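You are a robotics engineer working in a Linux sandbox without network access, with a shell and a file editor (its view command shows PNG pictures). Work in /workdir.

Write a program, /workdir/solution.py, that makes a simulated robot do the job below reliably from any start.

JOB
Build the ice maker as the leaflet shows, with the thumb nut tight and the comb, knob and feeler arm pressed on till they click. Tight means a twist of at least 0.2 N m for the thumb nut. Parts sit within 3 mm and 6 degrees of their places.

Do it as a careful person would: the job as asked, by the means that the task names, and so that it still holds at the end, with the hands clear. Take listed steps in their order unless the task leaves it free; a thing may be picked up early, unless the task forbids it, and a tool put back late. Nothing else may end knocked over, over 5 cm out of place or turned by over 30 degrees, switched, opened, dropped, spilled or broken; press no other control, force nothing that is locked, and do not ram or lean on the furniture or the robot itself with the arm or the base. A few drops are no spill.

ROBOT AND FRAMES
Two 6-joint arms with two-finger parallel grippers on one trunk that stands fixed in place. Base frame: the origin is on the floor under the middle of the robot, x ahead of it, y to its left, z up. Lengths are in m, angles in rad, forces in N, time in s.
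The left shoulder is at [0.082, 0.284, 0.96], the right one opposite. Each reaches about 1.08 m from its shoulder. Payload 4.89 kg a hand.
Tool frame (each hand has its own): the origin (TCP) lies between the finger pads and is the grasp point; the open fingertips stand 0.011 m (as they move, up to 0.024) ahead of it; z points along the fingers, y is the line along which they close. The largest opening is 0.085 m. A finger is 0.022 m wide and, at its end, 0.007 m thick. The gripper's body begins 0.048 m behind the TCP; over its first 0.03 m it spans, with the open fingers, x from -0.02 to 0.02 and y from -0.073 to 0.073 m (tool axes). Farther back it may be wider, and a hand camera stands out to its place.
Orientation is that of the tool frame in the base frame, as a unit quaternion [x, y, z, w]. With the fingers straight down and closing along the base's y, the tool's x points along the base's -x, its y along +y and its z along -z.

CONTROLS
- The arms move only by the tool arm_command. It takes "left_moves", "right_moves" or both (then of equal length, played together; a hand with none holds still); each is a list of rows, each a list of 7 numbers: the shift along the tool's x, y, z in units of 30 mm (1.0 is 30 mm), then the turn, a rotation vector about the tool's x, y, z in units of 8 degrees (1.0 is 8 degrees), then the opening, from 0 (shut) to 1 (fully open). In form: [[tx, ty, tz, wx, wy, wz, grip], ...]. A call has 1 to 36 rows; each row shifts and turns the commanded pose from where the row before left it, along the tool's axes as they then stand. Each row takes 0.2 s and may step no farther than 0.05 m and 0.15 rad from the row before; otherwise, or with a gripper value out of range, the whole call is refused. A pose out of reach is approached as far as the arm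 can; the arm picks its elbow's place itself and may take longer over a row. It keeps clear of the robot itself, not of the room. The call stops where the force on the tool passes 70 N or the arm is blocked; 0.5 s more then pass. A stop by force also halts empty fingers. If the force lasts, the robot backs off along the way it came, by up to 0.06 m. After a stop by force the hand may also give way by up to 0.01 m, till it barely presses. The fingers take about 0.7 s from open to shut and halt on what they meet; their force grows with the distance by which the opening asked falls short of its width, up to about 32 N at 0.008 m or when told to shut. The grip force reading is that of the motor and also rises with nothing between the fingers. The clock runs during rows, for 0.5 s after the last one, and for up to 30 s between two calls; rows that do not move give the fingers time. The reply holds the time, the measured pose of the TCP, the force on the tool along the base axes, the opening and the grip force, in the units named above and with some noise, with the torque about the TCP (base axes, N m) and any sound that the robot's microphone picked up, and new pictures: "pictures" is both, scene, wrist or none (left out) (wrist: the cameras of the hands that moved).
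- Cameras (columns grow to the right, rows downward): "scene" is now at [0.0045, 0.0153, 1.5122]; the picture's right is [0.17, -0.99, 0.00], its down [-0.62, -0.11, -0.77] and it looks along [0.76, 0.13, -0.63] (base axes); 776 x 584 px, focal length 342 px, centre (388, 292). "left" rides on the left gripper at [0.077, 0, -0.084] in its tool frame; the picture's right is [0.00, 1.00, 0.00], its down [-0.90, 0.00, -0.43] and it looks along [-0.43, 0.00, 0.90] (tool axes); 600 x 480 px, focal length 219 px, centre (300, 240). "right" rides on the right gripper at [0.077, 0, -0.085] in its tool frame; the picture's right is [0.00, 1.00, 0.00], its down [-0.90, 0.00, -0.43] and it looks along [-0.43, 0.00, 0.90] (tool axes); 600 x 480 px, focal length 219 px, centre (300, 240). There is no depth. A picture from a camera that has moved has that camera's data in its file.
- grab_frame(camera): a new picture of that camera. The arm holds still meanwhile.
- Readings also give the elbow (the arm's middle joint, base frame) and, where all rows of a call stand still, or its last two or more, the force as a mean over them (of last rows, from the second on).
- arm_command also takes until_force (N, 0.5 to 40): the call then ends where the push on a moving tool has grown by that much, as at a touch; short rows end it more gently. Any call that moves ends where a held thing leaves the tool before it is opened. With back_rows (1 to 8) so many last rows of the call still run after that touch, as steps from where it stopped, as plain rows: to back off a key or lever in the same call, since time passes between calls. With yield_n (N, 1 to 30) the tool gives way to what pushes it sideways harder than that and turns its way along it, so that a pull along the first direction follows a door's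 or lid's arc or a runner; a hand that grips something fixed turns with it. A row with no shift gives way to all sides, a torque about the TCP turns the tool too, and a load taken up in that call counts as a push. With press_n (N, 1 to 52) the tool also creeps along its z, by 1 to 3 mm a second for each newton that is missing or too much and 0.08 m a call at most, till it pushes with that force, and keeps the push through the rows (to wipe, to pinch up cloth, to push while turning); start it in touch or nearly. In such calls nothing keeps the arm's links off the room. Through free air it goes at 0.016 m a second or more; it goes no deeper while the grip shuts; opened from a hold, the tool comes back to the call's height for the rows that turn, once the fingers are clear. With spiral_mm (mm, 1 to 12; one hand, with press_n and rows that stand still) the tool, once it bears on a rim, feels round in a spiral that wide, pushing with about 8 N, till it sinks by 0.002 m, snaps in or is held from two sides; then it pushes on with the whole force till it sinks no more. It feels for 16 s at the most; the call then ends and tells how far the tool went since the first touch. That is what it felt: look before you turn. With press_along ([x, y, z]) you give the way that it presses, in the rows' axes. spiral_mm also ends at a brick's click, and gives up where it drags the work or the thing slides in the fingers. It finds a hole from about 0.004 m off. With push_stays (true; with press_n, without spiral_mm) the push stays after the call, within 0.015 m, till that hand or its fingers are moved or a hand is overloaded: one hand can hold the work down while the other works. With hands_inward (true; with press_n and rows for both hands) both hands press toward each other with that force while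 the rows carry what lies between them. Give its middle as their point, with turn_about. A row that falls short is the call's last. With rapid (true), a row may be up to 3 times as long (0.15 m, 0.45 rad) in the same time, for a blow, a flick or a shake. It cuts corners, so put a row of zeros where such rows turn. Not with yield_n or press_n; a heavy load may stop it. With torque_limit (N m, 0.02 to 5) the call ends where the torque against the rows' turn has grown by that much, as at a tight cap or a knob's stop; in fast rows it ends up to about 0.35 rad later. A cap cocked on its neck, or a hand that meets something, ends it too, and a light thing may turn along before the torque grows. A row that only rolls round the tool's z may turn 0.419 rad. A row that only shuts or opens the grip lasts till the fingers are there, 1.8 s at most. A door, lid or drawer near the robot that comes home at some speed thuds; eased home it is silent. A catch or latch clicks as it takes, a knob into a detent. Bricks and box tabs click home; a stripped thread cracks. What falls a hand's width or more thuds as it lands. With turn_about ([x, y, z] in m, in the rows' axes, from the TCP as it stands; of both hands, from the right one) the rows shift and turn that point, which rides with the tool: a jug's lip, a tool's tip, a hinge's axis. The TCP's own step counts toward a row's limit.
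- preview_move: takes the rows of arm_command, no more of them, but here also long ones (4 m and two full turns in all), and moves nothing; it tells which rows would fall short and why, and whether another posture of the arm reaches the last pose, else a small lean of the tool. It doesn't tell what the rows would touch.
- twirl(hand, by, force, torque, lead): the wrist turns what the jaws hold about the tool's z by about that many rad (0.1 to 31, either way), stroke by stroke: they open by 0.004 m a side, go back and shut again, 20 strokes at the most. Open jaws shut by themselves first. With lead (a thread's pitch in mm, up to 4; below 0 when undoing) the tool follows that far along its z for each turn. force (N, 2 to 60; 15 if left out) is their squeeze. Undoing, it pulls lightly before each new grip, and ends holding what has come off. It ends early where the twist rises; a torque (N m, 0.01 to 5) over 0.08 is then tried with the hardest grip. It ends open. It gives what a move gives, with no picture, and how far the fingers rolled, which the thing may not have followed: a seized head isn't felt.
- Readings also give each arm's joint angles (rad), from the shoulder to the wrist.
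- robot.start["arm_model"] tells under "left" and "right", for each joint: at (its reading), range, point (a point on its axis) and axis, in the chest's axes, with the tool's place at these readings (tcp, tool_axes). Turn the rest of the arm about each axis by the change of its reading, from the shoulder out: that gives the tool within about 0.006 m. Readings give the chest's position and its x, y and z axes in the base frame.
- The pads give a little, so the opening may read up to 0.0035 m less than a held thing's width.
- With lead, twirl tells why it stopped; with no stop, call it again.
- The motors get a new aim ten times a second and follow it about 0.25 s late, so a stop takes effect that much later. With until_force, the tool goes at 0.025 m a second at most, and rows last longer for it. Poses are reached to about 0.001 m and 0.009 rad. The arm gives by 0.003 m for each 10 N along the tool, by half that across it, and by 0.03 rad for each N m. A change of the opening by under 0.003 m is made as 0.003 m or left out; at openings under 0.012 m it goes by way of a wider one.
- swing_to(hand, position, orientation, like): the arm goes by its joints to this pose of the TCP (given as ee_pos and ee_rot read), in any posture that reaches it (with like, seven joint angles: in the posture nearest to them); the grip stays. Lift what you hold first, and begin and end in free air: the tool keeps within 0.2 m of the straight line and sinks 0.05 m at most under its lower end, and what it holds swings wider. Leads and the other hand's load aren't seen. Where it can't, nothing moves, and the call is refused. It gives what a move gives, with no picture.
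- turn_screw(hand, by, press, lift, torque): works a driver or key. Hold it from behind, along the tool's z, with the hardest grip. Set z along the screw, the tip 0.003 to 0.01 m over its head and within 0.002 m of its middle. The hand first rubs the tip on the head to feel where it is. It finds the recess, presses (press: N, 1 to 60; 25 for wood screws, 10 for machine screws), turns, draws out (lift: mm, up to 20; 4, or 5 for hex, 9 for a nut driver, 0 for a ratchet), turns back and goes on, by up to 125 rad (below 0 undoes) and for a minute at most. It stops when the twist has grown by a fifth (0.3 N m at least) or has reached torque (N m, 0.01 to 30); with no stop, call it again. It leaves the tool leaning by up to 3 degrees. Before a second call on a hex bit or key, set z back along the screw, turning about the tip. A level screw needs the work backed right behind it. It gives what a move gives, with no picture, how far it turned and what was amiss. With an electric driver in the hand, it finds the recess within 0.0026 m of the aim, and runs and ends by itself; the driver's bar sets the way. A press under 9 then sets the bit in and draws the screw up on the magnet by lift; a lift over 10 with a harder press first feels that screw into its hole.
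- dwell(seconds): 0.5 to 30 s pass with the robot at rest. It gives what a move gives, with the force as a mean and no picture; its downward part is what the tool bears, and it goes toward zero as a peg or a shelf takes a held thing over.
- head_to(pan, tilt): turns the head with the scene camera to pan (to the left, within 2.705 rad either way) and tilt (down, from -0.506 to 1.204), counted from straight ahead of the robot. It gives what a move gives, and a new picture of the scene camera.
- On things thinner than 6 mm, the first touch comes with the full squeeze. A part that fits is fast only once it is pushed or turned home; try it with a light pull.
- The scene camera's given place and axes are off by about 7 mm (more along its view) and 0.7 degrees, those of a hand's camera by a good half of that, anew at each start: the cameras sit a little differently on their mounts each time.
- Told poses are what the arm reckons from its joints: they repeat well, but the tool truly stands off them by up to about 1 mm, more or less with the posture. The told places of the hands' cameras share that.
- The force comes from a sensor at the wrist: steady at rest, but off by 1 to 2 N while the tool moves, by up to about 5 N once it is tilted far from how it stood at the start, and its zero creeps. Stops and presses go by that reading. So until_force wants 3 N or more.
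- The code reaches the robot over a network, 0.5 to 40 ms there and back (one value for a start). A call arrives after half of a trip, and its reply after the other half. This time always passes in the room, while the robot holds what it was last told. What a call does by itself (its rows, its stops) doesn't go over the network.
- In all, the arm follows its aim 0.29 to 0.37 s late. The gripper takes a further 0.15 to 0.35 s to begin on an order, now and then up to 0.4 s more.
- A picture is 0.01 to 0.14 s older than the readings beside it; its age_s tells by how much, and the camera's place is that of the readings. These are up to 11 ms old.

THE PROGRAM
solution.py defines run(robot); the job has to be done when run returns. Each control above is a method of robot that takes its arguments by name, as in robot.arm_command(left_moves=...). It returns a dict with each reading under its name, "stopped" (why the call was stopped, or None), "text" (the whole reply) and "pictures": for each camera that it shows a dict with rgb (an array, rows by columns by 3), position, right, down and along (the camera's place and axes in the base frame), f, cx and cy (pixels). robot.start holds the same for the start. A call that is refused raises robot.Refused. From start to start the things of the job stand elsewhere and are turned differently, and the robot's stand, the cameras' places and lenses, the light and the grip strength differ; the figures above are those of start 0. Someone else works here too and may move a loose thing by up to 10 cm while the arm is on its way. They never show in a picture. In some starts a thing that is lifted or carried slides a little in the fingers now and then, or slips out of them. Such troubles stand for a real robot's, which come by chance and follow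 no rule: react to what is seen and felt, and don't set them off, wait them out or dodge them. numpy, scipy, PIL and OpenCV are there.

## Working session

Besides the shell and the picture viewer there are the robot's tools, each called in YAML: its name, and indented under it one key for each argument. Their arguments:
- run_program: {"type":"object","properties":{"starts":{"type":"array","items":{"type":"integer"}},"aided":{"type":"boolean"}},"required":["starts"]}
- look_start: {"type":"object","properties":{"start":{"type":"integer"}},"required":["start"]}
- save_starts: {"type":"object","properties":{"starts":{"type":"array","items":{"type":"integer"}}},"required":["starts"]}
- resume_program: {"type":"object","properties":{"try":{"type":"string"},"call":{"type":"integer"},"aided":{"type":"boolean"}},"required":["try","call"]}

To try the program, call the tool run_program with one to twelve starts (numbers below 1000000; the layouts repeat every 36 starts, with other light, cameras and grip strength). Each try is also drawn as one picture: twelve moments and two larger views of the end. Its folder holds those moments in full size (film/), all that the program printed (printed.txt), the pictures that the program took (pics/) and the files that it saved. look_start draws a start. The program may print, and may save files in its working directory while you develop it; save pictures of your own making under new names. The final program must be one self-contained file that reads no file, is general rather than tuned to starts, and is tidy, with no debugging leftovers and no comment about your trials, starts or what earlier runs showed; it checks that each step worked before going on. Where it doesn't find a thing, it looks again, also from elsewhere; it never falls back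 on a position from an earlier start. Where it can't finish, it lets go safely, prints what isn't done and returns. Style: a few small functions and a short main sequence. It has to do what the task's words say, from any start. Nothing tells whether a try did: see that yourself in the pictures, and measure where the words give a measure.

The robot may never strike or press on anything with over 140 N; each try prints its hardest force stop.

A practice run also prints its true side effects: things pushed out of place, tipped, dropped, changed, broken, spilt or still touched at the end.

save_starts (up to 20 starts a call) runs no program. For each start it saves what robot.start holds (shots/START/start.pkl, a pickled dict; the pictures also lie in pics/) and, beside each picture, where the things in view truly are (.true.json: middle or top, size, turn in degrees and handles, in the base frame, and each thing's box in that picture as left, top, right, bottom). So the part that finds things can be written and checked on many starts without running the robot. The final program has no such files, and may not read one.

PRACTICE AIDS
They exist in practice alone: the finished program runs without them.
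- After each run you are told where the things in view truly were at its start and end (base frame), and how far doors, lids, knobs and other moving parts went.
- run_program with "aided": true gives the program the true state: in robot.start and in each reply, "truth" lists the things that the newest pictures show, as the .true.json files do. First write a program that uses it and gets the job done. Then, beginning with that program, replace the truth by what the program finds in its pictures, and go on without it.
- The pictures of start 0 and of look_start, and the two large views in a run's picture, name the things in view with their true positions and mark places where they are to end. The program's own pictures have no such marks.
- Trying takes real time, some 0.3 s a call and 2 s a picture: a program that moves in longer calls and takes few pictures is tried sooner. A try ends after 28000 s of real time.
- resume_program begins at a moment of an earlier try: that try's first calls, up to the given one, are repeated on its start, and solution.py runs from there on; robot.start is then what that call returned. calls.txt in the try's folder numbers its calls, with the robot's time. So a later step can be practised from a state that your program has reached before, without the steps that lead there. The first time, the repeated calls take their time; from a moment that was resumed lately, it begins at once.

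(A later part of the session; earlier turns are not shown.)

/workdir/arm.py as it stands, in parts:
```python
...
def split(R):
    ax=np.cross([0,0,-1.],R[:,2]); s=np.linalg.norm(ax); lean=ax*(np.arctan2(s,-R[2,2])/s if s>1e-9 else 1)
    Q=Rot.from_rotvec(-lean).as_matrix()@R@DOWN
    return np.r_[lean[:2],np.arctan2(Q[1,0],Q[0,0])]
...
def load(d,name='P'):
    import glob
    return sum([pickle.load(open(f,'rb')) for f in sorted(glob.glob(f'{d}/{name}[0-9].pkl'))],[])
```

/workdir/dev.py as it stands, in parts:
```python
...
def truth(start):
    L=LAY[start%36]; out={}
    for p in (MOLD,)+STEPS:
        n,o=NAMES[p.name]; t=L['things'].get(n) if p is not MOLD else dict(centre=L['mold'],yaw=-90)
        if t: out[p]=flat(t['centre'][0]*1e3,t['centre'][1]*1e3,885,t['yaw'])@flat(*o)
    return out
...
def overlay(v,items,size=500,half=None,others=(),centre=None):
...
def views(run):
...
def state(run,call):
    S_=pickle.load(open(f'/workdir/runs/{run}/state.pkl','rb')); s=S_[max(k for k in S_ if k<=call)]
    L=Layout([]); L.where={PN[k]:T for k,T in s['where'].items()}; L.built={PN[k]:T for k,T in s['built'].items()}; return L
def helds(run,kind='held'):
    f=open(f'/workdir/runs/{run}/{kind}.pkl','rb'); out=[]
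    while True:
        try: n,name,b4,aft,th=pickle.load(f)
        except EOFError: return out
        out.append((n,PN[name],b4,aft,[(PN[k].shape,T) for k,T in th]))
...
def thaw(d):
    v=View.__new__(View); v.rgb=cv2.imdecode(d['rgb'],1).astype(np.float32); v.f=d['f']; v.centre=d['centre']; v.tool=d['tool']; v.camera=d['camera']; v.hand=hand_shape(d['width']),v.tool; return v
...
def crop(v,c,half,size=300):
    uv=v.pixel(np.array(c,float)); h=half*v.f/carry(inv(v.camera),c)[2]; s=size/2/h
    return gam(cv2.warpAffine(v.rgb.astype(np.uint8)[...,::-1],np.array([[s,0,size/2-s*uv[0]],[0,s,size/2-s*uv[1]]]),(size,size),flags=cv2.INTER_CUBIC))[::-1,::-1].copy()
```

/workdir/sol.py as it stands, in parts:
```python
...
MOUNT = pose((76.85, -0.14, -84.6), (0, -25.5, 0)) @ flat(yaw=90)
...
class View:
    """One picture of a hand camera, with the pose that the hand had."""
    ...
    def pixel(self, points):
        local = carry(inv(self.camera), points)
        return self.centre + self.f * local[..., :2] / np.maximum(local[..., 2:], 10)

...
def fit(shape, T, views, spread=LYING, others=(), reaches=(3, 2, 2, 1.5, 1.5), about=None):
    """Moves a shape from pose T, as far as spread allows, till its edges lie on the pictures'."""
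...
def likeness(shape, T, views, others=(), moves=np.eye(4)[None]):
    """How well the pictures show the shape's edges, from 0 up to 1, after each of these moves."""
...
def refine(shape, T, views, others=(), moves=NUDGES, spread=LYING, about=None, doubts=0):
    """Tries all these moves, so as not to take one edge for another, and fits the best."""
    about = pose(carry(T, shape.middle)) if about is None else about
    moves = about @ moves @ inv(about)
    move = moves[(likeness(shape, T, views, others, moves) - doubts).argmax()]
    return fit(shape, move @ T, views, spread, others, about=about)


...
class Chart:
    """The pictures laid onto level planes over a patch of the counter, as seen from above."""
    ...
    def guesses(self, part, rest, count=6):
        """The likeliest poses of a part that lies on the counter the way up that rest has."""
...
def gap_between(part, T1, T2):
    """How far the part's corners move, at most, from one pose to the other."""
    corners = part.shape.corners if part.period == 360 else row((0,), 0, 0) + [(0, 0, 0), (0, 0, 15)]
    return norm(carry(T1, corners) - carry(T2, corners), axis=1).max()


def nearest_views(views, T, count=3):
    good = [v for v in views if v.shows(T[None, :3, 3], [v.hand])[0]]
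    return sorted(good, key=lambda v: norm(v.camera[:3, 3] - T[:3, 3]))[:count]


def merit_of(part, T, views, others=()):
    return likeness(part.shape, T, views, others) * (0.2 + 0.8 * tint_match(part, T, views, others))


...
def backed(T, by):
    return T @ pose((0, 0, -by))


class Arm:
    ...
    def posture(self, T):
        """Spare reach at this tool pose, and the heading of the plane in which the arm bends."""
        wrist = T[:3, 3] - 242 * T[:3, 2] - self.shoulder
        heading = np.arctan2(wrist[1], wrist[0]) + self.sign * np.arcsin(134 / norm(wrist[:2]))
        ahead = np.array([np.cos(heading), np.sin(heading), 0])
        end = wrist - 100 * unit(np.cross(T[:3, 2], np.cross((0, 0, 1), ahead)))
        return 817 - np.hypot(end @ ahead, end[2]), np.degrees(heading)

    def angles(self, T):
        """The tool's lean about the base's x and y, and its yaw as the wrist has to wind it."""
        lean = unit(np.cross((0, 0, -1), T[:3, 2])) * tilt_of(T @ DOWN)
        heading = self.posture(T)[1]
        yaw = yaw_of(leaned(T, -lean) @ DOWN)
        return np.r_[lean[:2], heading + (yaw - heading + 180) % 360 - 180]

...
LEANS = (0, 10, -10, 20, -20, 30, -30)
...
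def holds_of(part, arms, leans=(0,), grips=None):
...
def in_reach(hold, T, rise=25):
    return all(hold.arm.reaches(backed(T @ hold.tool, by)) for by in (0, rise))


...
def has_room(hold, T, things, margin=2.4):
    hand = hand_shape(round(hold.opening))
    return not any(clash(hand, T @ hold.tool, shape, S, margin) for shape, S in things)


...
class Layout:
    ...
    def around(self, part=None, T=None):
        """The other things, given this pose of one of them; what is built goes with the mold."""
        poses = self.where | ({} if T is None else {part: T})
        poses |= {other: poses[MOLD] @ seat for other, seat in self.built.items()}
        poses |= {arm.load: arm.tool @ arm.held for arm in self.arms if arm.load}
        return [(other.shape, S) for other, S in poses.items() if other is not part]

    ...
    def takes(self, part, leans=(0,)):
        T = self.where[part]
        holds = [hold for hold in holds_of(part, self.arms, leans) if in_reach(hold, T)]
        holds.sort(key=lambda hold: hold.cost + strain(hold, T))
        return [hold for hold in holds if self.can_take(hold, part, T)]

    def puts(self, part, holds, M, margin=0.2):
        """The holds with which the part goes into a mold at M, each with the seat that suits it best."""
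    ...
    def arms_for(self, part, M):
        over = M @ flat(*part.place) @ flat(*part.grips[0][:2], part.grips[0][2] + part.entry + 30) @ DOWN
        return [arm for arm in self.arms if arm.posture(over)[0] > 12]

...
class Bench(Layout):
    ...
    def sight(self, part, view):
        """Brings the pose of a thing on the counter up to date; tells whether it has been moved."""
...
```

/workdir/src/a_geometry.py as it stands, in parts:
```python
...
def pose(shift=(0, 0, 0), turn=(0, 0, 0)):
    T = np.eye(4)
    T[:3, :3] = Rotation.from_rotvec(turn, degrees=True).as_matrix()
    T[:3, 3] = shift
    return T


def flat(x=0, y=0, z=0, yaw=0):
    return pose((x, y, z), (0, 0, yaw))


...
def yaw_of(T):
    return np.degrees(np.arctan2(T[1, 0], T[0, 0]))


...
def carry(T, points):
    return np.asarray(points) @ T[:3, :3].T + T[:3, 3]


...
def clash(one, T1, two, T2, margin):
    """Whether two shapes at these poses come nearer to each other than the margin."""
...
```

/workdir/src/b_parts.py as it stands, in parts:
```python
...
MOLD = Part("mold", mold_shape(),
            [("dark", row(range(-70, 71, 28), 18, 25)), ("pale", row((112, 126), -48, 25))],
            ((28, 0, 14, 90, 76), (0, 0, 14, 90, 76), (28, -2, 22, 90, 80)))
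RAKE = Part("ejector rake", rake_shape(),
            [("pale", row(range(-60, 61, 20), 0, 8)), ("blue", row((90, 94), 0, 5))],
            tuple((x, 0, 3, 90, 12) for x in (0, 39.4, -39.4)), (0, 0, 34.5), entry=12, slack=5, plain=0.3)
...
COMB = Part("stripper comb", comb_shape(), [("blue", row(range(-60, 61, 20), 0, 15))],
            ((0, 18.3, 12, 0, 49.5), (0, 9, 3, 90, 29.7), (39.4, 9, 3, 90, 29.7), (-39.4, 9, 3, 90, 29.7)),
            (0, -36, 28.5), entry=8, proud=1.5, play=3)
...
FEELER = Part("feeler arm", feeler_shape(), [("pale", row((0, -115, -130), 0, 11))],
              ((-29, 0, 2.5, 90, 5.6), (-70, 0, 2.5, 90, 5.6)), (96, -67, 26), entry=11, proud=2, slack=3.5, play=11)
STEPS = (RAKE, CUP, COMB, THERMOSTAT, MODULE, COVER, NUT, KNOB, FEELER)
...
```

```bash
cd /workdir; awk '/==put_in.*feeler/{f=1} f' runs/022_start20/log.txt | head -62 | cut -c1-190 | grep -v "^  view" | tail -44; echo; grep -B8 -A3 "==free_hands" runs/022_start25/log.txt | head -16 | cut -c1-260
```

```text
    285 r 629.4 [ 664.  -109.6  910.5] [ 0.3 -0.  86.7] w16.8/0 F [-0.6  0.2  0.5] T [0.01, -0.07, 0.02]  
    286 r 630.9 [ 664.  -109.6  910.6] [-0.   0.  86.3] w6.0/48 F [0.1 0.3 0.3] T [-0.01, 0.04, 0.01]  
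==insert 286 right
    287 r 632.8 [ 749.4 -180.1 1011.1] [ 0.2  0.3 88.9] w6.0/48 F [-0.8 -0.2  0. ] T [0.04, -0.11, -0.01]  
    288 r 633.6 [ 749.5 -180.2 1010.8] [ 0.2  0.3 88.9] w6.0/48 F [-0.7 -0.2  0.2] T [0.04, -0.08, -0.01]  
 held feeler arm 0.51 d [-0.18 -0.06 -0.08 -0.04 -0.04  0.17] [ 748.71 -208.85  985.17   -0.21    0.48  -91.34]
 sight mold 0.59 d [-0.14 -0.37  0.07  0.01  0.04  0.01] [ 817.02 -114.42  884.89   -0.      0.03  -91.35]
    289 r 635.4 [ 748.6 -179.6  952.1] [ 0.1 -0.2 88.9] w6.0/48 F [-0.5  0.4  0.2] T [-0.03, -0.05, -0.01]  
    290 r 636.2 [ 748.6 -179.7  952.3] [ 0.1 -0.2 88.9] w6.0/48 F [-0.7  0.6  0.1] T [-0.06, -0.06, 0.0]  
 held feeler arm 0.53 d [ 0.56  0.03  3.11 -0.01 -2.18 -0.23] [ 748.12 -208.69  922.48    1.88    1.76  -91.1 ]
 sight mold 0.54 d [ 0.78 -0.04  0.04 -0.   -0.03  0.18] [ 816.96 -115.2   884.93   -0.02    0.01  -91.17]
    291 r 637.5 [ 748.5 -179.5  953.3] [-2.4  0.  88.9] w6.0/48 F [-0.5  0.1 -0.6] T [0.01, -0.05, 0.01]  
    292 r 639.7 [ 748.8 -180.3  947.4] [-2.4  0.  88.9] w6.0/48 F [-0.1  0.9  0.2] T [-0.1, -0.01, 0.0] stopped in row 8 (right hand): the force on the tool changed by as much as was asked; 
 lowered feeler arm 7.93 [ 0.76  0.26  7.93 -0.01 -0.2   0.1 ]
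    293 r 640.5 [ 748.8 -180.3  947.4] [-2.4  0.  88.9] w6.0/49 F [-0.2  0.6 -0.4] T [-0.06, -0.02, -0.01]  
 held feeler arm 0.55 d [ 0.09  0.02 -0.07 -0.03 -0.1  -0.09] [ 748.21 -210.68  918.94   -0.29    0.01  -91.03]
    294 r 658.1 [ 747.4 -181.7  945.9] [-2.7 -0.3 85.7] w6.0/48 F [4.1 1.  7.1] T [-0.25, -0.11, 0.12]  {'the right tool went since the first touch': [-0.0013, -0.0016, -0.0015]}
    295 r 659.5 [ 746.9 -176.7 1009.4] [-1.9  0.3 87.7] w6.0/49 F [-0.5  0.7 -0.6] T [-0.08, -0.04, -0.01]  
    296 r 660.4 [ 746.9 -176.8 1009.4] [-1.8  0.2 87.6] w6.0/48 F [-0.4  0.5 -0.8] T [-0.04, -0.05, -0.01]  
 held feeler arm 0.55 d [-0.18  0.09  0.02 -0.01  2.14  0.15] [ 745.43 -206.94  981.67   -1.62   -0.96  -92.35]
 sight mold 0.53 d [ 0.51 -0.01  0.06 -0.01 -0.02  0.42] [ 816.94 -115.72  884.99   -0.04    0.    -90.75]
    297 r 662.3 [ 748.9 -181.4  955.5] [-0.2  0.1 89.2] w6.0/48 F [-0.3  0.1 -0.4] T [0.01, -0.02, 0.02]  
    298 r 663.1 [ 748.9 -181.3  955.5] [-0.2  0.1 89.2] w6.0/49 F [-0.2  0.3 -0.7] T [-0.02, 0.0, 0.02]  
 held feeler arm 0.6 d [ 0.03 -0.03 -0.02 -0.04  0.1  -0.09] [ 748.35 -210.76  927.04   -0.47    0.13  -90.72]
 sight mold 0.57 d [ 0.28 -0.12 -0.14 -0.02  0.05  0.19] [ 816.81 -116.    884.85   -0.02    0.05  -90.56]
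    299 r 664.4 [ 749.9 -181.5  953.7] [-0.2  0.1 89.2] w6.0/48 F [-0.6 -0.2 -0.4] T [0.04, -0.08, 0.0]  
    300 r 665.3 [ 748.5 -182.5  953.5] [-0.3 -0.3 89.7] w6.0/48 F [-0.4  0.3 -0.2] T [-0.01, -0.03, 0.0]  
    301 r 666.1 [ 748.9 -181.6  953.4] [ 0.2  0.1 89.2] w6.0/48 F [-0.8  0.   0.2] T [0.03, -0.1, -0.01]  
    302 r 667.0 [ 749.5 -182.7  953.4] [ 0.2  0.1 89.2] w6.0/49 F [-0.7  0.1 -0.2] T [0.03, -0.07, -0.01]  
    303 r 667.9 [ 749.8 -181.5  953.5] [-0.4 -0.4 89.7] w6.0/49 F [-0.5 -0.1  0.3] T [0.05, -0.06, 0.0]  
    304 r 668.8 [ 748.9 -182.3  953.5] [-0.2  0.1 89.2] w6.0/48 F [-0.4  0.1  0. ] T [0.02, -0.05, 0.0]  
    305 r 669.6 [ 749.1 -182.1  953.4] [ 0.2  0.1 89.7] w6.0/49 F [-0.1  0.6 -0.3] T [-0.04, 0.01, 0.0]  
    306 r 671.9 [ 749.1 -182.4  947.1] [ 0.1 -0.4 89.2] w6.0/48 F [-0.9  0.5  0.5] T [-0.06, -0.1, -0.01] stopped in row 9 (right hand): the force on the tool changed by as much as was asked
 lowered feeler arm 7.58 [ 0.33 -0.02  7.58  0.32  0.14 -0.17]
    307 r 672.8 [ 749.1 -182.3  947. ] [ 0.1 -0.4 89.1] w6.0/48 F [-0.7  0.5  0.5] T [-0.07, -0.06, -0.01]  
 held feeler arm 0.55 d [-0.06 -0.06 -0.01 -0.04  0.05 -0.07] [ 748.9  -211.6   918.46    0.07   -0.15  -90.68]
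    308 r 690.3 [ 749.2 -181.8  943.6] [-0.7 -0.2 88.8] w6.0/49 F [-2.1 -0.9  6.8] T [-0.28, 0.03, -0.06]  {'the right tool went since the first touch': [-0.0001, 0.0003, -0.0033]}
    309 r 692.0 [ 749.2 -181.8  943.5] [-0.8 -0.3 88.9] w16.8/0 F [-0.4  0.7 -0.2] T [-0.05, -0.02, 0.0]  
    310 r 693.7 [ 749.2 -180.6 1005.9] [-0.3 -0.3 88.9] w16.8/0 F [-1.1  0.  -0.1] T [0.02, -0.14, 0.0]  
    311 r 695.6 [ 749.2 -180.6 1005.8] [-0.3 -0.3 88.9] w85.2/0 F [-0.9  0.  -0.3] T [0.01, -0.1, 0.0]  
    312 r 696.5 [ 749.3 -180.6 1005.8] [-0.3 -0.3 88.9] w85.2/0 F [-1.  -0.1 -0.2] T [0.02, -0.13, 0.0]  
 sight mold 0.6 d [ 1.03  0.43 -0.12  0.04 -0.07  0.63] [ 817.23 -117.03  884.73   -0.04   -0.04  -89.94]
 inspect feeler arm [ 0.09  0.13  0.01 -0.04  0.03  0.54] 0.1
==press 312 feeler arm

    76 l 148.0 [776.1 409.6 928.7] [-0.3  0.2 85.2] w52.7/0 F [0.3 0.5 0.1] T [-0.05, 0.04, 0.0]  
    77 l 148.8 [775.1 410.6 928.8] [ 0.3  0.2 85.2] w52.7/0 F [0.  0.2 0.1] T [0.0, -0.02, 0.01]  
    78 l 149.6 [775.9 410.3 927.9] [ 0.1 -0.3 85.8] w52.7/0 F [ 0.3 -0.2 -0.2] T [0.03, 0.06, 0.0]  
    79 l 150.4 [775.8 410.2 928.1] [-0.2  0.3 85.2] w52.7/0 F [ 0.3 -0.1 -0.1] T [0.06, 0.05, -0.01]  
    80 l 151.8 [775.8 410.4 918.2] [ 0.1 -0.3 85.2] w52.7/0 F [ 0.1 -0.1  0.6] T [0.04, 0.03, 0.0]  
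    81 l 153.6 [775.8 410.5 918.2] [ 0.1 -0.3 85.2] w49.6/42 F [-0.1 -0.3  0.6] T [0.05, 0.01, 0.0]  
==insert 81 left
    82 l 155.7 [ 779.8  321.2 1018.6] [ 0.1 -0.1 65.3] w2.7/2 F [0.6 0.4 0.8] T [-0.05, 0.1, 0.02] stopped in row 8 (left hand): the held thing left the tool; the commanded pose is now the measured one {'heard': 'thud'}
==free_hands 82
    83 l 156.9 [ 779.7  321.4 1018.6] [ 0.1 -0.1 65.3] w10.9/0 F [0.7 0.6 0.2] T [-0.07, 0.08, 0.0]  
    84 l 157.9 [ 779.7  321.4 1018.6] [ 0.1 -0.1 65.3] w10.9/0 F [0.5 0.5 0.4] T [-0.05, 0.06, 0.0]  
    85 l 159.8 [ 779.7  321.4 1018.6] [ 0.1 -0.1 65.3] w84.7/0 F [0.5 0.3 0.3] T [-0.04, 0.06, 0.0]  
--
  view 53
    150 r 305.3 [ 805.2 -209.6 1035.1] [-0.1 -0.  50.2] w85.3/0 F [ 0.4 -0.3  0.3] T [0.04, 0.04, -0.01]  
    151 r 306.1 [ 805.1 -209.5 1035.4] [-0.1 -0.  50.1] w85.3/0 F [ 0.2 -0.4  0.6] T [0.06, 0.02, 0.0]  
```

```bash
cd /workdir; cat > t.py <<'E'
from dev import *
run='022_start20'; V=views(run); H=[h for h in helds(run) if h[1] is FEELER]
ims=[]
for n,p,b4,aft,th in H[:4]:
    v=V[n]; print(n,[round(float(likeness(p.shape,v.tool@x,[v],th)),2) for x in (H[0][2],b4,aft)])
for k,which in ((0,2),(1,2),(1,3)):
    n,p,b4,aft,th=H[k]; v=V[n]; T=v.tool@H[k][which]
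    ims.append(overlay(v,[(p.shape,T)],size=520,half=75,others=th,centre=carry(T,(-20,0,5))))
cv2.imwrite('v/a.png',np.hstack(ims))
E
python t.py
```

```text
65 [0.52, 0.52, 0.51]
66 [0.47, 0.45, 0.53]
67 [0.46, 0.55, 0.55]
68 [0.49, 0.51, 0.55]
```

View /workdir/v/a.png

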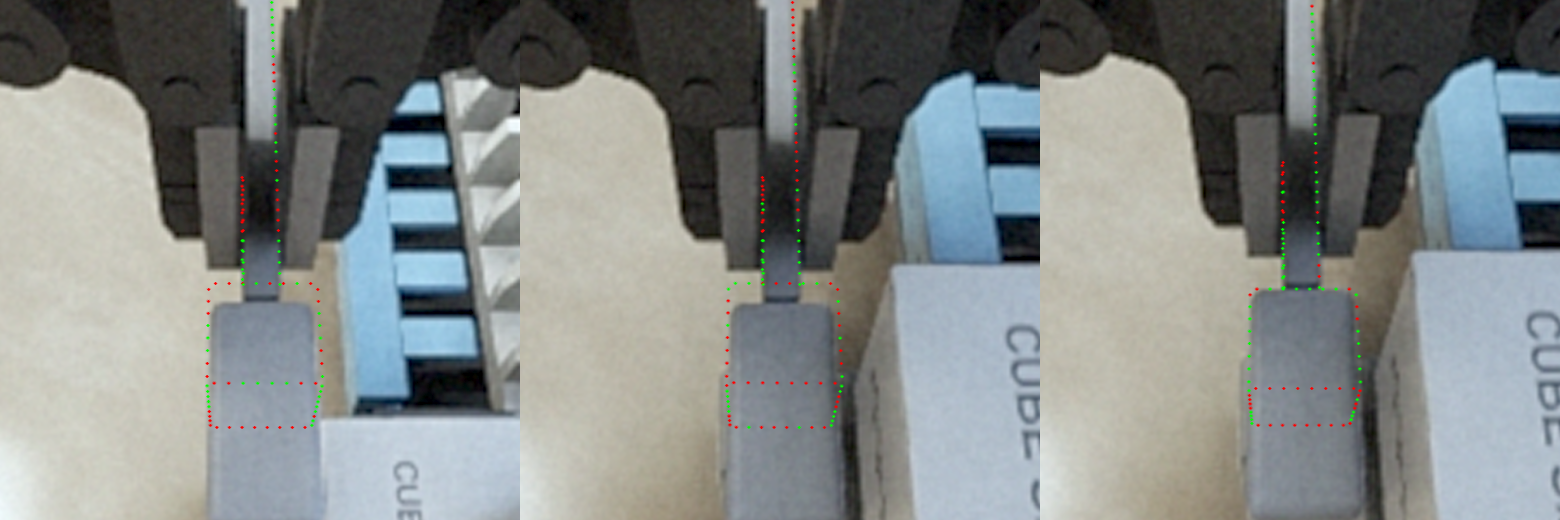

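```bash
cd /workdir; grep -h "detect feeler\|sight feeler" runs/022_start20/log.txt | cut -c1-150; grep -h "detect" runs/022_start26/log.txt | cut -c1-120 | grep rake; cat > t.py <<'E'
from dev import *
import os
rows=[]
for run in sorted(os.listdir('runs')):
    if run[:3] not in ('022',): continue
    V=views(run); st=int(run.split('start')[1])
    for n,p,b4,aft,th in helds(run,'sight'):
        if p.period!=360 or p is MOLD: continue
        v=V[n]; m=p.shape.middle*(1,1,0); F=refine(p.shape,aft@pose(m)@flat(yaw=180)@pose(-m),[v],th)
        rows.append((p.name,st,n,float(likeness(p.shape,aft,[v],th)),float(likeness(p.shape,F,[v],th)),float(merit_of(p,aft,[v],th)),float(merit_of(p,F,[v],th))))
for p in STEPS:
    R=sorted([r for r in rows if r[0]==p.name],key=lambda r:r[3]-r[4])
    if R: print(p.name,len(R),'min like %.2f'%min(r[3] for r in R),[(r[1],r[2],*np.round(r[3:],2).tolist()) for r in R[:5]])
E
python t.py
```

```text
 detect feeler arm 0.52 [ 662.89 -139.09  884.96    0.04    0.    -92.82]
 sight feeler arm 0.65 d [ 1.01 -0.72  0.05 -0.02 -0.02 -0.61] [ 662.12 -140.07  885.01    0.01    0.01  -93.43]
 sight feeler arm 0.69 d [-1.62  0.69 -0.03  0.01 -0.02  0.03] [ 662.91 -138.49  884.97    0.     -0.01  -93.4 ]
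 detect ejector rake 0.06 [985.85  12.48 884.97   0.02   0.03 -85.97]
 detect ejector rake 0.05 [985.48  22.04 885.12   0.04   0.04 -86.1 ]
 detect ejector rake 0.04 [ 995.19 -138.86  884.97    0.01    0.03   93.31]
 detect ejector rake 0.05 [ 998.87 -194.09  884.97   -0.02    0.01  -86.65]
 detect ejector rake 0 None
 detect ejector rake 0.06 [677.11 -15.23 885.01  -0.01   0.    59.58]
 detect ejector rake 0.04 [1000.65 -238.67  885.04   -0.05    0.02  -86.48]
 detect ejector rake 0.05 [ 641.67  143.53  885.05   -0.05    0.1  -101.07]
 detect ejector rake 0.02 [ 605.97 -185.61  885.06    0.      0.     89.7 ]
 detect ejector rake 0.68 [818.97 205.57 885.22  -0.03  -0.03  80.89]
ejector rake 30 min like 0.38 [(29, 17, 0.38, 0.36, 0.38, 0.07), (27, 14, 0.43, 0.38, 0.43, 0.08), (29, 14, 0.44, 0.38, 0.44, 0.08), (26, 42, 0.63, 0.55, 0.53, 0.11), (28, 8, 0.51, 0.42, 0.1, 0.08)]
fill cup 26 min like 0.70 [(21, 19, 0.76, 0.26, 0.76, 0.26), (28, 17, 0.7, 0.19, 0.7, 0.19), (23, 20, 0.72, 0.21, 0.72, 0.21), (26, 46, 0.8, 0.27, 0.8, 0.27), (23, 21, 0.73, 0.21, 0.73, 0.21)]
stripper comb 32 min like 0.75 [(23, 25, 0.8, 0.27, 0.8, 0.27), (20, 24, 0.8, 0.26, 0.8, 0.2), (23, 28, 0.84, 0.29, 0.84, 0.29), (28, 21, 0.81, 0.26, 0.81, 0.26), (20, 22, 0.81, 0.25, 0.81, 0.25)]
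drive module 24 min like 0.76 [(26, 69, 0.84, 0.38, 0.67, 0.3), (26, 68, 0.79, 0.3, 0.32, 0.06), (23, 40, 0.76, 0.25, 0.76, 0.15), (31, 8, 0.77, 0.25, 0.77, 0.15), (23, 41, 0.76, 0.24, 0.76, 0.14)]
head cover 20 min like 0.86 [(26, 74, 0.95, 0.73, 0.95, 0.44), (23, 49, 0.94, 0.72, 0.94, 0.43), (28, 39, 0.92, 0.69, 0.92, 0.42), (24, 42, 0.86, 0.63, 0.86, 0.13), (21, 42, 0.87, 0.63, 0.87, 0.13)]
feeler arm 24 min like 0.65 [(20, 63, 0.65, 0.56, 0.65, 0.56), (20, 64, 0.69, 0.59, 0.69, 0.59), (30, 64, 0.75, 0.64, 0.75, 0.64), (26, 93, 0.81, 0.68, 0.81, 0.68), (31, 69, 0.8, 0.61, 0.8, 0.61)]
```

```bash
cd /workdir; cat > sv.py <<'E'
from dev import *
import os,sys
def firstviews(run,n=6):
    V=[]; f=open(f'/workdir/runs/{run}/views0.pkl','rb')
    for i in range(n):
        p,tcp,m,w=pickle.load(f); p['rgb']=cv2.imdecode(p['rgb'],1); V.append(View(p,tcp,m,w))
    return V
RUNS=sorted(r for r in os.listdir('/workdir/runs') if r[:3] in ('015','021','022'))
E
cat > t.py <<'E'
from sv import *
for run,part in (('022_start20',FEELER),('022_start26',RAKE)):
    st=int(run.split('start')[1]); V=firstviews(run); tr=truth(st); ch=Chart(V,(520,-660),(1060,700))
    oth=[(p.shape,T) for p,T in tr.items() if p is not part]
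    G=ch.guesses(part,np.eye(4),count=25)
    for k,T in enumerate(G):
        vs=nearest_views(V,T@pose(part.shape.middle))
        if k>7 and gap_between(part,T,tr[part])>30: continue
        U=refine(part.shape,fit(part.shape,T,vs,others=oth),vs,oth)
        print(k,carry(T,part.shape.middle)[:2].round(),round(yaw_of(T)),'gap',round(gap_between(part,U,tr[part])),round(float(likeness(part.shape,U,vs,oth)),2),round(merit_of(part,U,vs,oth),2),any(clash(part.shape,T,*o,-3) for o in oth))
    T=tr[part]; vs=nearest_views(V,T@pose(part.shape.middle)); U=refine(part.shape,T,vs,oth); print('true',likeness(part.shape,U,vs,oth),merit_of(part,U,vs,oth))
    ims=[overlay(v,[(part.shape,U)],size=380,others=oth) for v in vs]
    cv2.imwrite(f'v/{st}.png',np.hstack(ims+[np.zeros_like(ims[0])]*(3-len(ims))))
cv2.imwrite('v/a.png',np.vstack([cv2.imread('v/20.png'),cv2.imread('v/26.png')]))
E
python t.py
```

```text
0 [666. -92.] 85 gap 1 0.78 0.78 False
1 [ 672. -112.] -89 gap 168 0.49 0.49 False
2 [672. -92.] 77 gap 14 0.42 0.42 False
3 [672. -92.] 93 gap 12 0.51 0.51 False
4 [666. -84.] -92 gap 154 0.56 0.56 False
5 [674. -94.] -87 gap 152 0.51 0.51 False
6 [676. -80.] -100 gap 162 0.46 0.27 False
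7 [668. -60.] -94 gap 171 0.48 0.48 False
8 [672. -72.] 82 gap 20 0.44 0.44 False
15 [ 680. -102.] 88 gap 11 0.43 0.43 False
18 [656. -92.] 95 gap 15 0.35 0.35 False
true 0.7822241028175644 0.7822241028175644
0 [ 808. -192.] -179 gap 509 0.19 0.16 True
1 [1002. -232.] 93 gap 485 0.27 0.05 False
2 [ 808. -204.] 178 gap 515 0.1 0.08 True
3 [654. 152.] -99 gap 317 0.18 0.04 True
4 [ 998. -174.] 93 gap 431 0.24 0.05 False
5 [ 996. -146.] 93 gap 411 0.24 0.05 False
6 [820. 212.] 81 gap 1 0.54 0.54 False
7 [976.  14.] -86 gap 409 0.19 0.04 False
true 0.53301903884141 0.53301903884141
```

View /workdir/v/a.png

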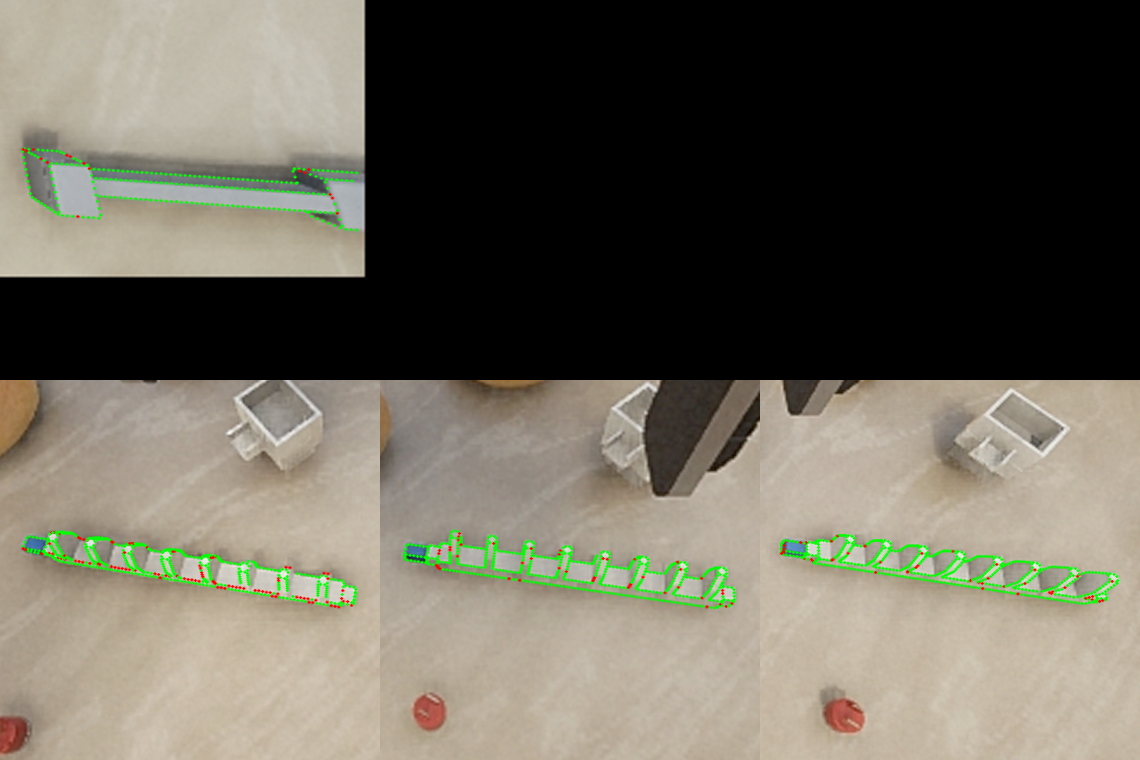

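```bash
cd /workdir; grep -h "detect" runs/022_start20/log.txt | cut -c1-100; cat > t.py <<'E'
from sv import *
V=firstviews('022_start20'); tr=truth(20); ch=Chart(V,(520,-660),(1060,700)); part=FEELER
L=state('022_start20',40); print([p.name for p in L.where])
for T in ch.guesses(part,np.eye(4)):
    vs=nearest_views(V,T@pose(part.shape.middle)); oth=L.around(part,T)
    print(len(vs),[k for k,o in enumerate(oth) if clash(part.shape,T,*o,-3)], V[0].pixel(carry(T,part.shape.middle)), [v.pixel(carry(T,part.shape.middle)).round() for v in vs])
print([v.tool[:3,3].round() for v in V])
E
python t.py
```

```text
 detect mold 0.73 [ 834.86 -114.6   884.54   -0.16    0.09  -90.03]
 detect ejector rake 0.63 [664.07 112.27 885.16   0.07   0.05  83.96]
 detect stripper comb 0.77 [808.02 141.1  884.56  -0.04   0.02 100.78]
 detect drive module 0.79 [ 731.16 -334.98  884.98   -0.03    0.    -10.68]
 detect thermostat 0.62 [712.03   1.26 884.84   0.     0.01  42.33]
 detect head cover 0.89 [ 877.25 -384.75  884.88   -0.05   -0.07  -83.91]
 detect feeler arm 0.52 [ 662.89 -139.09  884.96    0.04    0.    -92.82]
 detect fill cup 0.65 [871.59  85.34 884.66   0.03  -0.02 -53.76]
 detect thumb nut 0.85 [ 939.78 -171.9   884.87   -0.     -0.      7.76]
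 detect size knob 0.89 [ 838.38 -319.02  885.06   -0.     -0.     -3.38]
['mold', 'stripper comb', 'drive module', 'thermostat', 'head cover', 'feeler arm', 'fill cup', 'thumb nut', 'size knob']
1 [] [-1741.12 22494.77] [array([60., 36.])]
2 [] [-2178.7  22612.65] [array([42., 45.]), array([594.,  56.])]
1 [] [-1741.3  22613.32] [array([63., 45.])]
1 [] [-1741.3  22613.32] [array([63., 45.])]
1 [] [-1566.16 22495.03] [array([69., 36.])]
1 [] [-1785.1  22652.77] [array([62., 47.])]
[array([0., 0., 0.]), array([0., 0., 0.]), array([ 821.,  399., 1075.]), array([ 760.,  271., 1075.]), array([ 829.,  129., 1075.]), array([ 820., -401., 1074.])]
```

```bash
cd /workdir; sed -i 's/for i in range(n):/for i in range(n+2):/; s/    return V$/    return V[2:]/' sv.py; cat > t.py <<'E'
from sv import *
for run,part in (('022_start20',FEELER),('022_start26',RAKE)):
    st=int(run.split('start')[1]); V=firstviews(run); tr=truth(st); ch=Chart(V,(520,-660),(1060,700))
    oth=[(p.shape,T) for p,T in tr.items() if p is not part]
    G=ch.guesses(part,np.eye(4),count=25)
    for k,T in enumerate(G):
        vs=nearest_views(V,T@pose(part.shape.middle))
        if k>5 and gap_between(part,T,tr[part])>30: continue
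        U=refine(part.shape,fit(part.shape,T,vs,others=oth),vs,oth)
        print(k,carry(T,part.shape.middle)[:2].round(),round(yaw_of(T)),len(vs),'gap',round(gap_between(part,T,tr[part])),round(gap_between(part,U,tr[part])),round(float(likeness(part.shape,U,vs,oth)),2),round(merit_of(part,U,vs,oth),2),any(clash(part.shape,T,*o,-3) for o in oth))
    T=tr[part]; vs=nearest_views(V,T@pose(part.shape.middle)); U=refine(part.shape,T,vs,oth); print('true',likeness(part.shape,U,vs,oth),merit_of(part,U,vs,oth))
    ims=[overlay(v,[(part.shape,U)],size=380,others=oth) for v in vs]
    cv2.imwrite(f'v/{st}.png',np.hstack(ims+[np.zeros_like(ims[0])]*(3-len(ims))))
E
python t.py
```

```text
0 [670. -92.] 82 3 gap 11 11 0.49 0.43 False
1 [672. -92.] 93 3 gap 15 15 0.47 0.41 False
2 [666. -76.] -92 3 gap 163 165 0.52 0.52 False
3 [ 672. -110.] -87 3 gap 168 165 0.42 0.42 False
4 [670. -78.] 82 3 gap 17 15 0.4 0.35 False
5 [674. -78.] -97 3 gap 162 166 0.38 0.38 False
7 [ 664. -106.] 88 3 gap 16 16 0.5 0.5 False
15 [676. -94.] 75 3 gap 27 24 0.27 0.27 False
17 [ 674. -104.] 101 3 gap 30 31 0.3 0.3 False
true 0.741129337094034 0.741129337094034
0 [1000. -226.] 93 3 gap 483 488 0.2 0.04 False
1 [ 808. -212.] 178 3 gap 528 530 0.11 0.07 True
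2 [1000. -204.] 93 3 gap 463 467 0.16 0.03 False
3 [ 998. -166.] 93 3 gap 428 432 0.16 0.03 False
4 [986.  10.] -86 2 gap 418 422 0.3 0.06 False
5 [1000. -224.] -88 3 gap 643 644 0.18 0.04 False
9 [820. 212.] 81 3 gap 0 1 0.54 0.54 False
21 [806. 214.] 73 3 gap 27 24 0.11 0.11 False
true 0.53301903884141 0.53301903884141
```

```bash
cd /workdir; ./lg 022_start29 150 | tail -22 | head -14; cat > t.py <<'E'
from dev import *
class R: start=pickle.load(open('shots/0/start.pkl','rb'))
arms=[Arm(R,s) for s in ('left','right')]
S_=pickle.load(open('runs/022_start29/state.pkl','rb')); s=S_[max(S_)]
L=state('022_start29',999); L.arms=arms; L.area=ConvexHull(s['area']); L.back=s['back']; print(L.back)
T=L.where[COMB]; print(T[:3,3],yaw_of(T))
for h in holds_of(COMB,arms,LEANS):
    if in_reach(h,T): print(h.arm.side,h.cost,h.width,(T@h.tool@MOUNT)[0,3].round(),has_room(h,T,L.around(COMB)),h.arm.angles(T@h.tool).round())
E
python t.py | head -30
```

```text
==put_in 93 stripper comb
==shift 93 stripper comb [845.92 -55.89 884.91  -0.02  -0.01 -90.28]
==pick 93 stripper comb ('left', 310, array([-47.32,   9.  ,  27.84,   0.  , 160.  ,  -0.  ]))
 sight stripper comb 0.75 d [-0.16  0.4  -0.09 -0.06  0.   -0.05] [942.56 210.79 885.03  -0.    -0.   -90.04]
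 detect stripper comb 0.75 [950.64 137.15 885.     0.01   0.01 -90.13]
 sight stripper comb 0.75 d [73.63  8.13 -0.04 -0.    0.02 -0.09] [950.64 137.15 885.     0.01   0.01 -90.13]
==free_hands 97
==put_in 101 stripper comb
==shift 101 stripper comb [845.92 -55.89 884.91  -0.02  -0.01 -90.28]
==free_hands 101
==put_in 103 stripper comb
==shift 103 stripper comb [845.92 -55.89 884.91  -0.02  -0.01 -90.28]
==free_hands 103
==put_in 105 stripper comb
984.7509778948595
[950.64 137.15 885.  ] -90.12562622302161
left 160 49.5 861.0 True [ -0. -20.  -0.]
left 240 49.5 850.0 True [ -0. -30.  -0.]
```

```bash
cd /workdir; cat >> t.py <<'E'
M=L.where[MOLD]
print('takes',len(L.takes(COMB,LEANS)),'puts',[(h.arm.side,h.cost) for h,_ in L.puts(COMB,holds_of(COMB,arms),M)])
print([ (h.arm.side,h.cost,round(h.arm.posture(M@pose(COMB.place)@h.tool)[0]),round(h.arm.posture(backed(M@pose(COMB.place)@h.tool,14))[0])) for h in holds_of(COMB,arms)])
print(L.arms_for(COMB,M))
E
python t.py | tail -3; grep -h "Gave\|Trouble" runs/022_start29/printed.txt | head -3; ./lg 022_start29 150 | tail -34 | head -13
```

```text
takes 2 puts [('right', 0)]
[('left', 0, -9, -13), ('left', 0, -9, -13), ('left', 150, 1, -3), ('left', 150, 1, -3), ('left', 150, -20, -24), ('left', 150, -20, -24), ('left', 150, 20, 16), ('left', 150, 20, 16), ('right', 0, 43, 39), ('right', 0, 43, 39), ('right', 150, 53, 49), ('right', 150, 53, 49), ('right', 150, 69, 65), ('right', 150, 69, 65), ('right', 150, 36, 32), ('right', 150, 36, 32)]
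[<sol.Arm object at 0x7f4d23e1e350>]
Trouble: the stripper comb has been moved.
Trouble: there is no way to bring the stripper comb to hand.
Trouble: there is no way to bring the stripper comb to hand.
==put_in 75 fill cup
==pick 75 fill cup ('left', 0, array([ -0.  ,   0.  ,  45.37,   0.  , 180.  ,  -0.  ]))
 sight fill cup 0.78 d [-0.2  -0.11  0.3  -0.03 -0.   -0.07] [781.73 110.58 885.04  -0.01  -0.01 -82.38]
 sight fill cup 0.71 d [ 0.29 -0.04 -0.01  0.    0.   -0.24] [781.73 110.28 885.03  -0.01  -0.01 -82.62]
==insert 83 left
 held fill cup 0.74 d [ 0.49  0.01 -0.33  0.08 -0.21 -0.08] [850.15  43.34 986.26   1.09  -4.53 -90.52]
 sight mold 0.43 d [-1.18 -1.14  0.21 -0.03 -0.04  0.05] [845.65 -55.7  884.94  -0.04  -0.03 -90.36]
 held fill cup 0.74 d [ 0.32 -0.02 -0.4   0.01  0.1   0.03] [846.44  46.89 926.47  -0.16   0.21 -90.6 ]
 sight mold 0.66 d [0.32 0.71 0.06 0.01 0.03 0.35] [846.35 -56.03 885.    -0.01  -0.01 -90.01]
 lowered fill cup 0.09 [-0.5   0.2   0.09  0.31 -0.09 -0.02]
 sight mold 0.68 d [-0.14 -0.43 -0.09 -0.01 -0.   -0.27] [845.92 -55.89 884.91  -0.02  -0.01 -90.28]
 inspect fill cup [-0.54  0.07  0.19 -0.06  0.02 -0.02] 0.82
==put_in 93 stripper comb
```

```bash
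cd /workdir; cat > t.py <<'E'
from dev import *
import os
for run in sorted(os.listdir('runs')):
    if not os.path.exists(f'runs/{run}/sight.pkl') or run[:3]<'014': continue
    for n,p,b4,aft,th in helds(run,'sight'):
        d=carry(aft,p.shape.middle)-carry(b4,p.shape.middle)
        if norm(d)>15:
            gap=next(m for m in range(0,200,2) if m>150 or any(clash(p.shape,aft,*o,m) for o in th))
            print(run,n,p.name,d[:2].round(),round(norm(d)),'yaw',round(yaw_of(inv(b4)@aft)),'to',carry(aft,p.shape.middle)[:2].round(),'gap',gap)
E
python t.py
```

```text
014_start3 20 fill cup [73. 64.] 97 yaw 4 to [793. 275.] gap 6
015_start1 65 mold [15.  6.] 16 yaw -9 to [849. -63.] gap 0
015_start13 22 stripper comb [-19. -48.] 51 yaw -3 to [800. 174.] gap 30
015_start3 52 mold [-16.  -9.] 18 yaw 9 to [765.  51.] gap 0
015_start8 62 mold [-15. -11.] 19 yaw 10 to [772.  50.] gap 0
015_start9 54 size knob [-45.  33.] 56 yaw 0 to [629. -53.] gap 42
016_start3 0 mold [-17.  -9.] 19 yaw 9 to [765.  51.] gap 0
021_start14 14 fill cup [65. 43.] 78 yaw -2 to [717. 267.] gap 12
021_start16 68 feeler arm [-3. 41.] 41 yaw -10 to [677.  61.] gap 34
022_start26 47 fill cup [-38.  40.] 55 yaw 1 to [855. 208.] gap 90
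022_start27 25 stripper comb [22. 53.] 57 yaw 0 to [735. 523.] gap 152
022_start29 28 stripper comb [  8. -74.] 74 yaw 0 to [960. 137.] gap 58
```

```bash
cd /workdir; cat > t.py <<'E'
from dev import *
D=pickle.load(open('data/drops.pkl','rb'))
ims=[]
for i in (1,3,13,20,28,30,38,39,42,43):
    d=D[i]; v=thaw(d['views'][0]); c=np.array(d['truth']['centre'])*1e3
    log=np.log(v.rgb+10); ch=cv2.GaussianBlur(log[...,2]-log[...,0],(0,0),0.8); m=v.clear>0.9; ch-=np.median(ch[m])
    a=crop(v,c,100,300); v.rgb=np.dstack([np.clip(128+ch*500,0,255)]*3); uv=v.pixel(c); h=100*v.f/carry(inv(v.camera),c)[2]; s=150/h
    b=cv2.warpAffine(v.rgb.astype(np.uint8),np.array([[s,0,150-s*uv[0]],[0,s,150-s*uv[1]]]),(300,300))[::-1,::-1]
    ims.append(np.vstack([a,b]))
cv2.imwrite('v/a.png',np.vstack([np.hstack(ims[:5]),np.hstack(ims[5:])]))
E
python t.py
```

```text
(no output)
```

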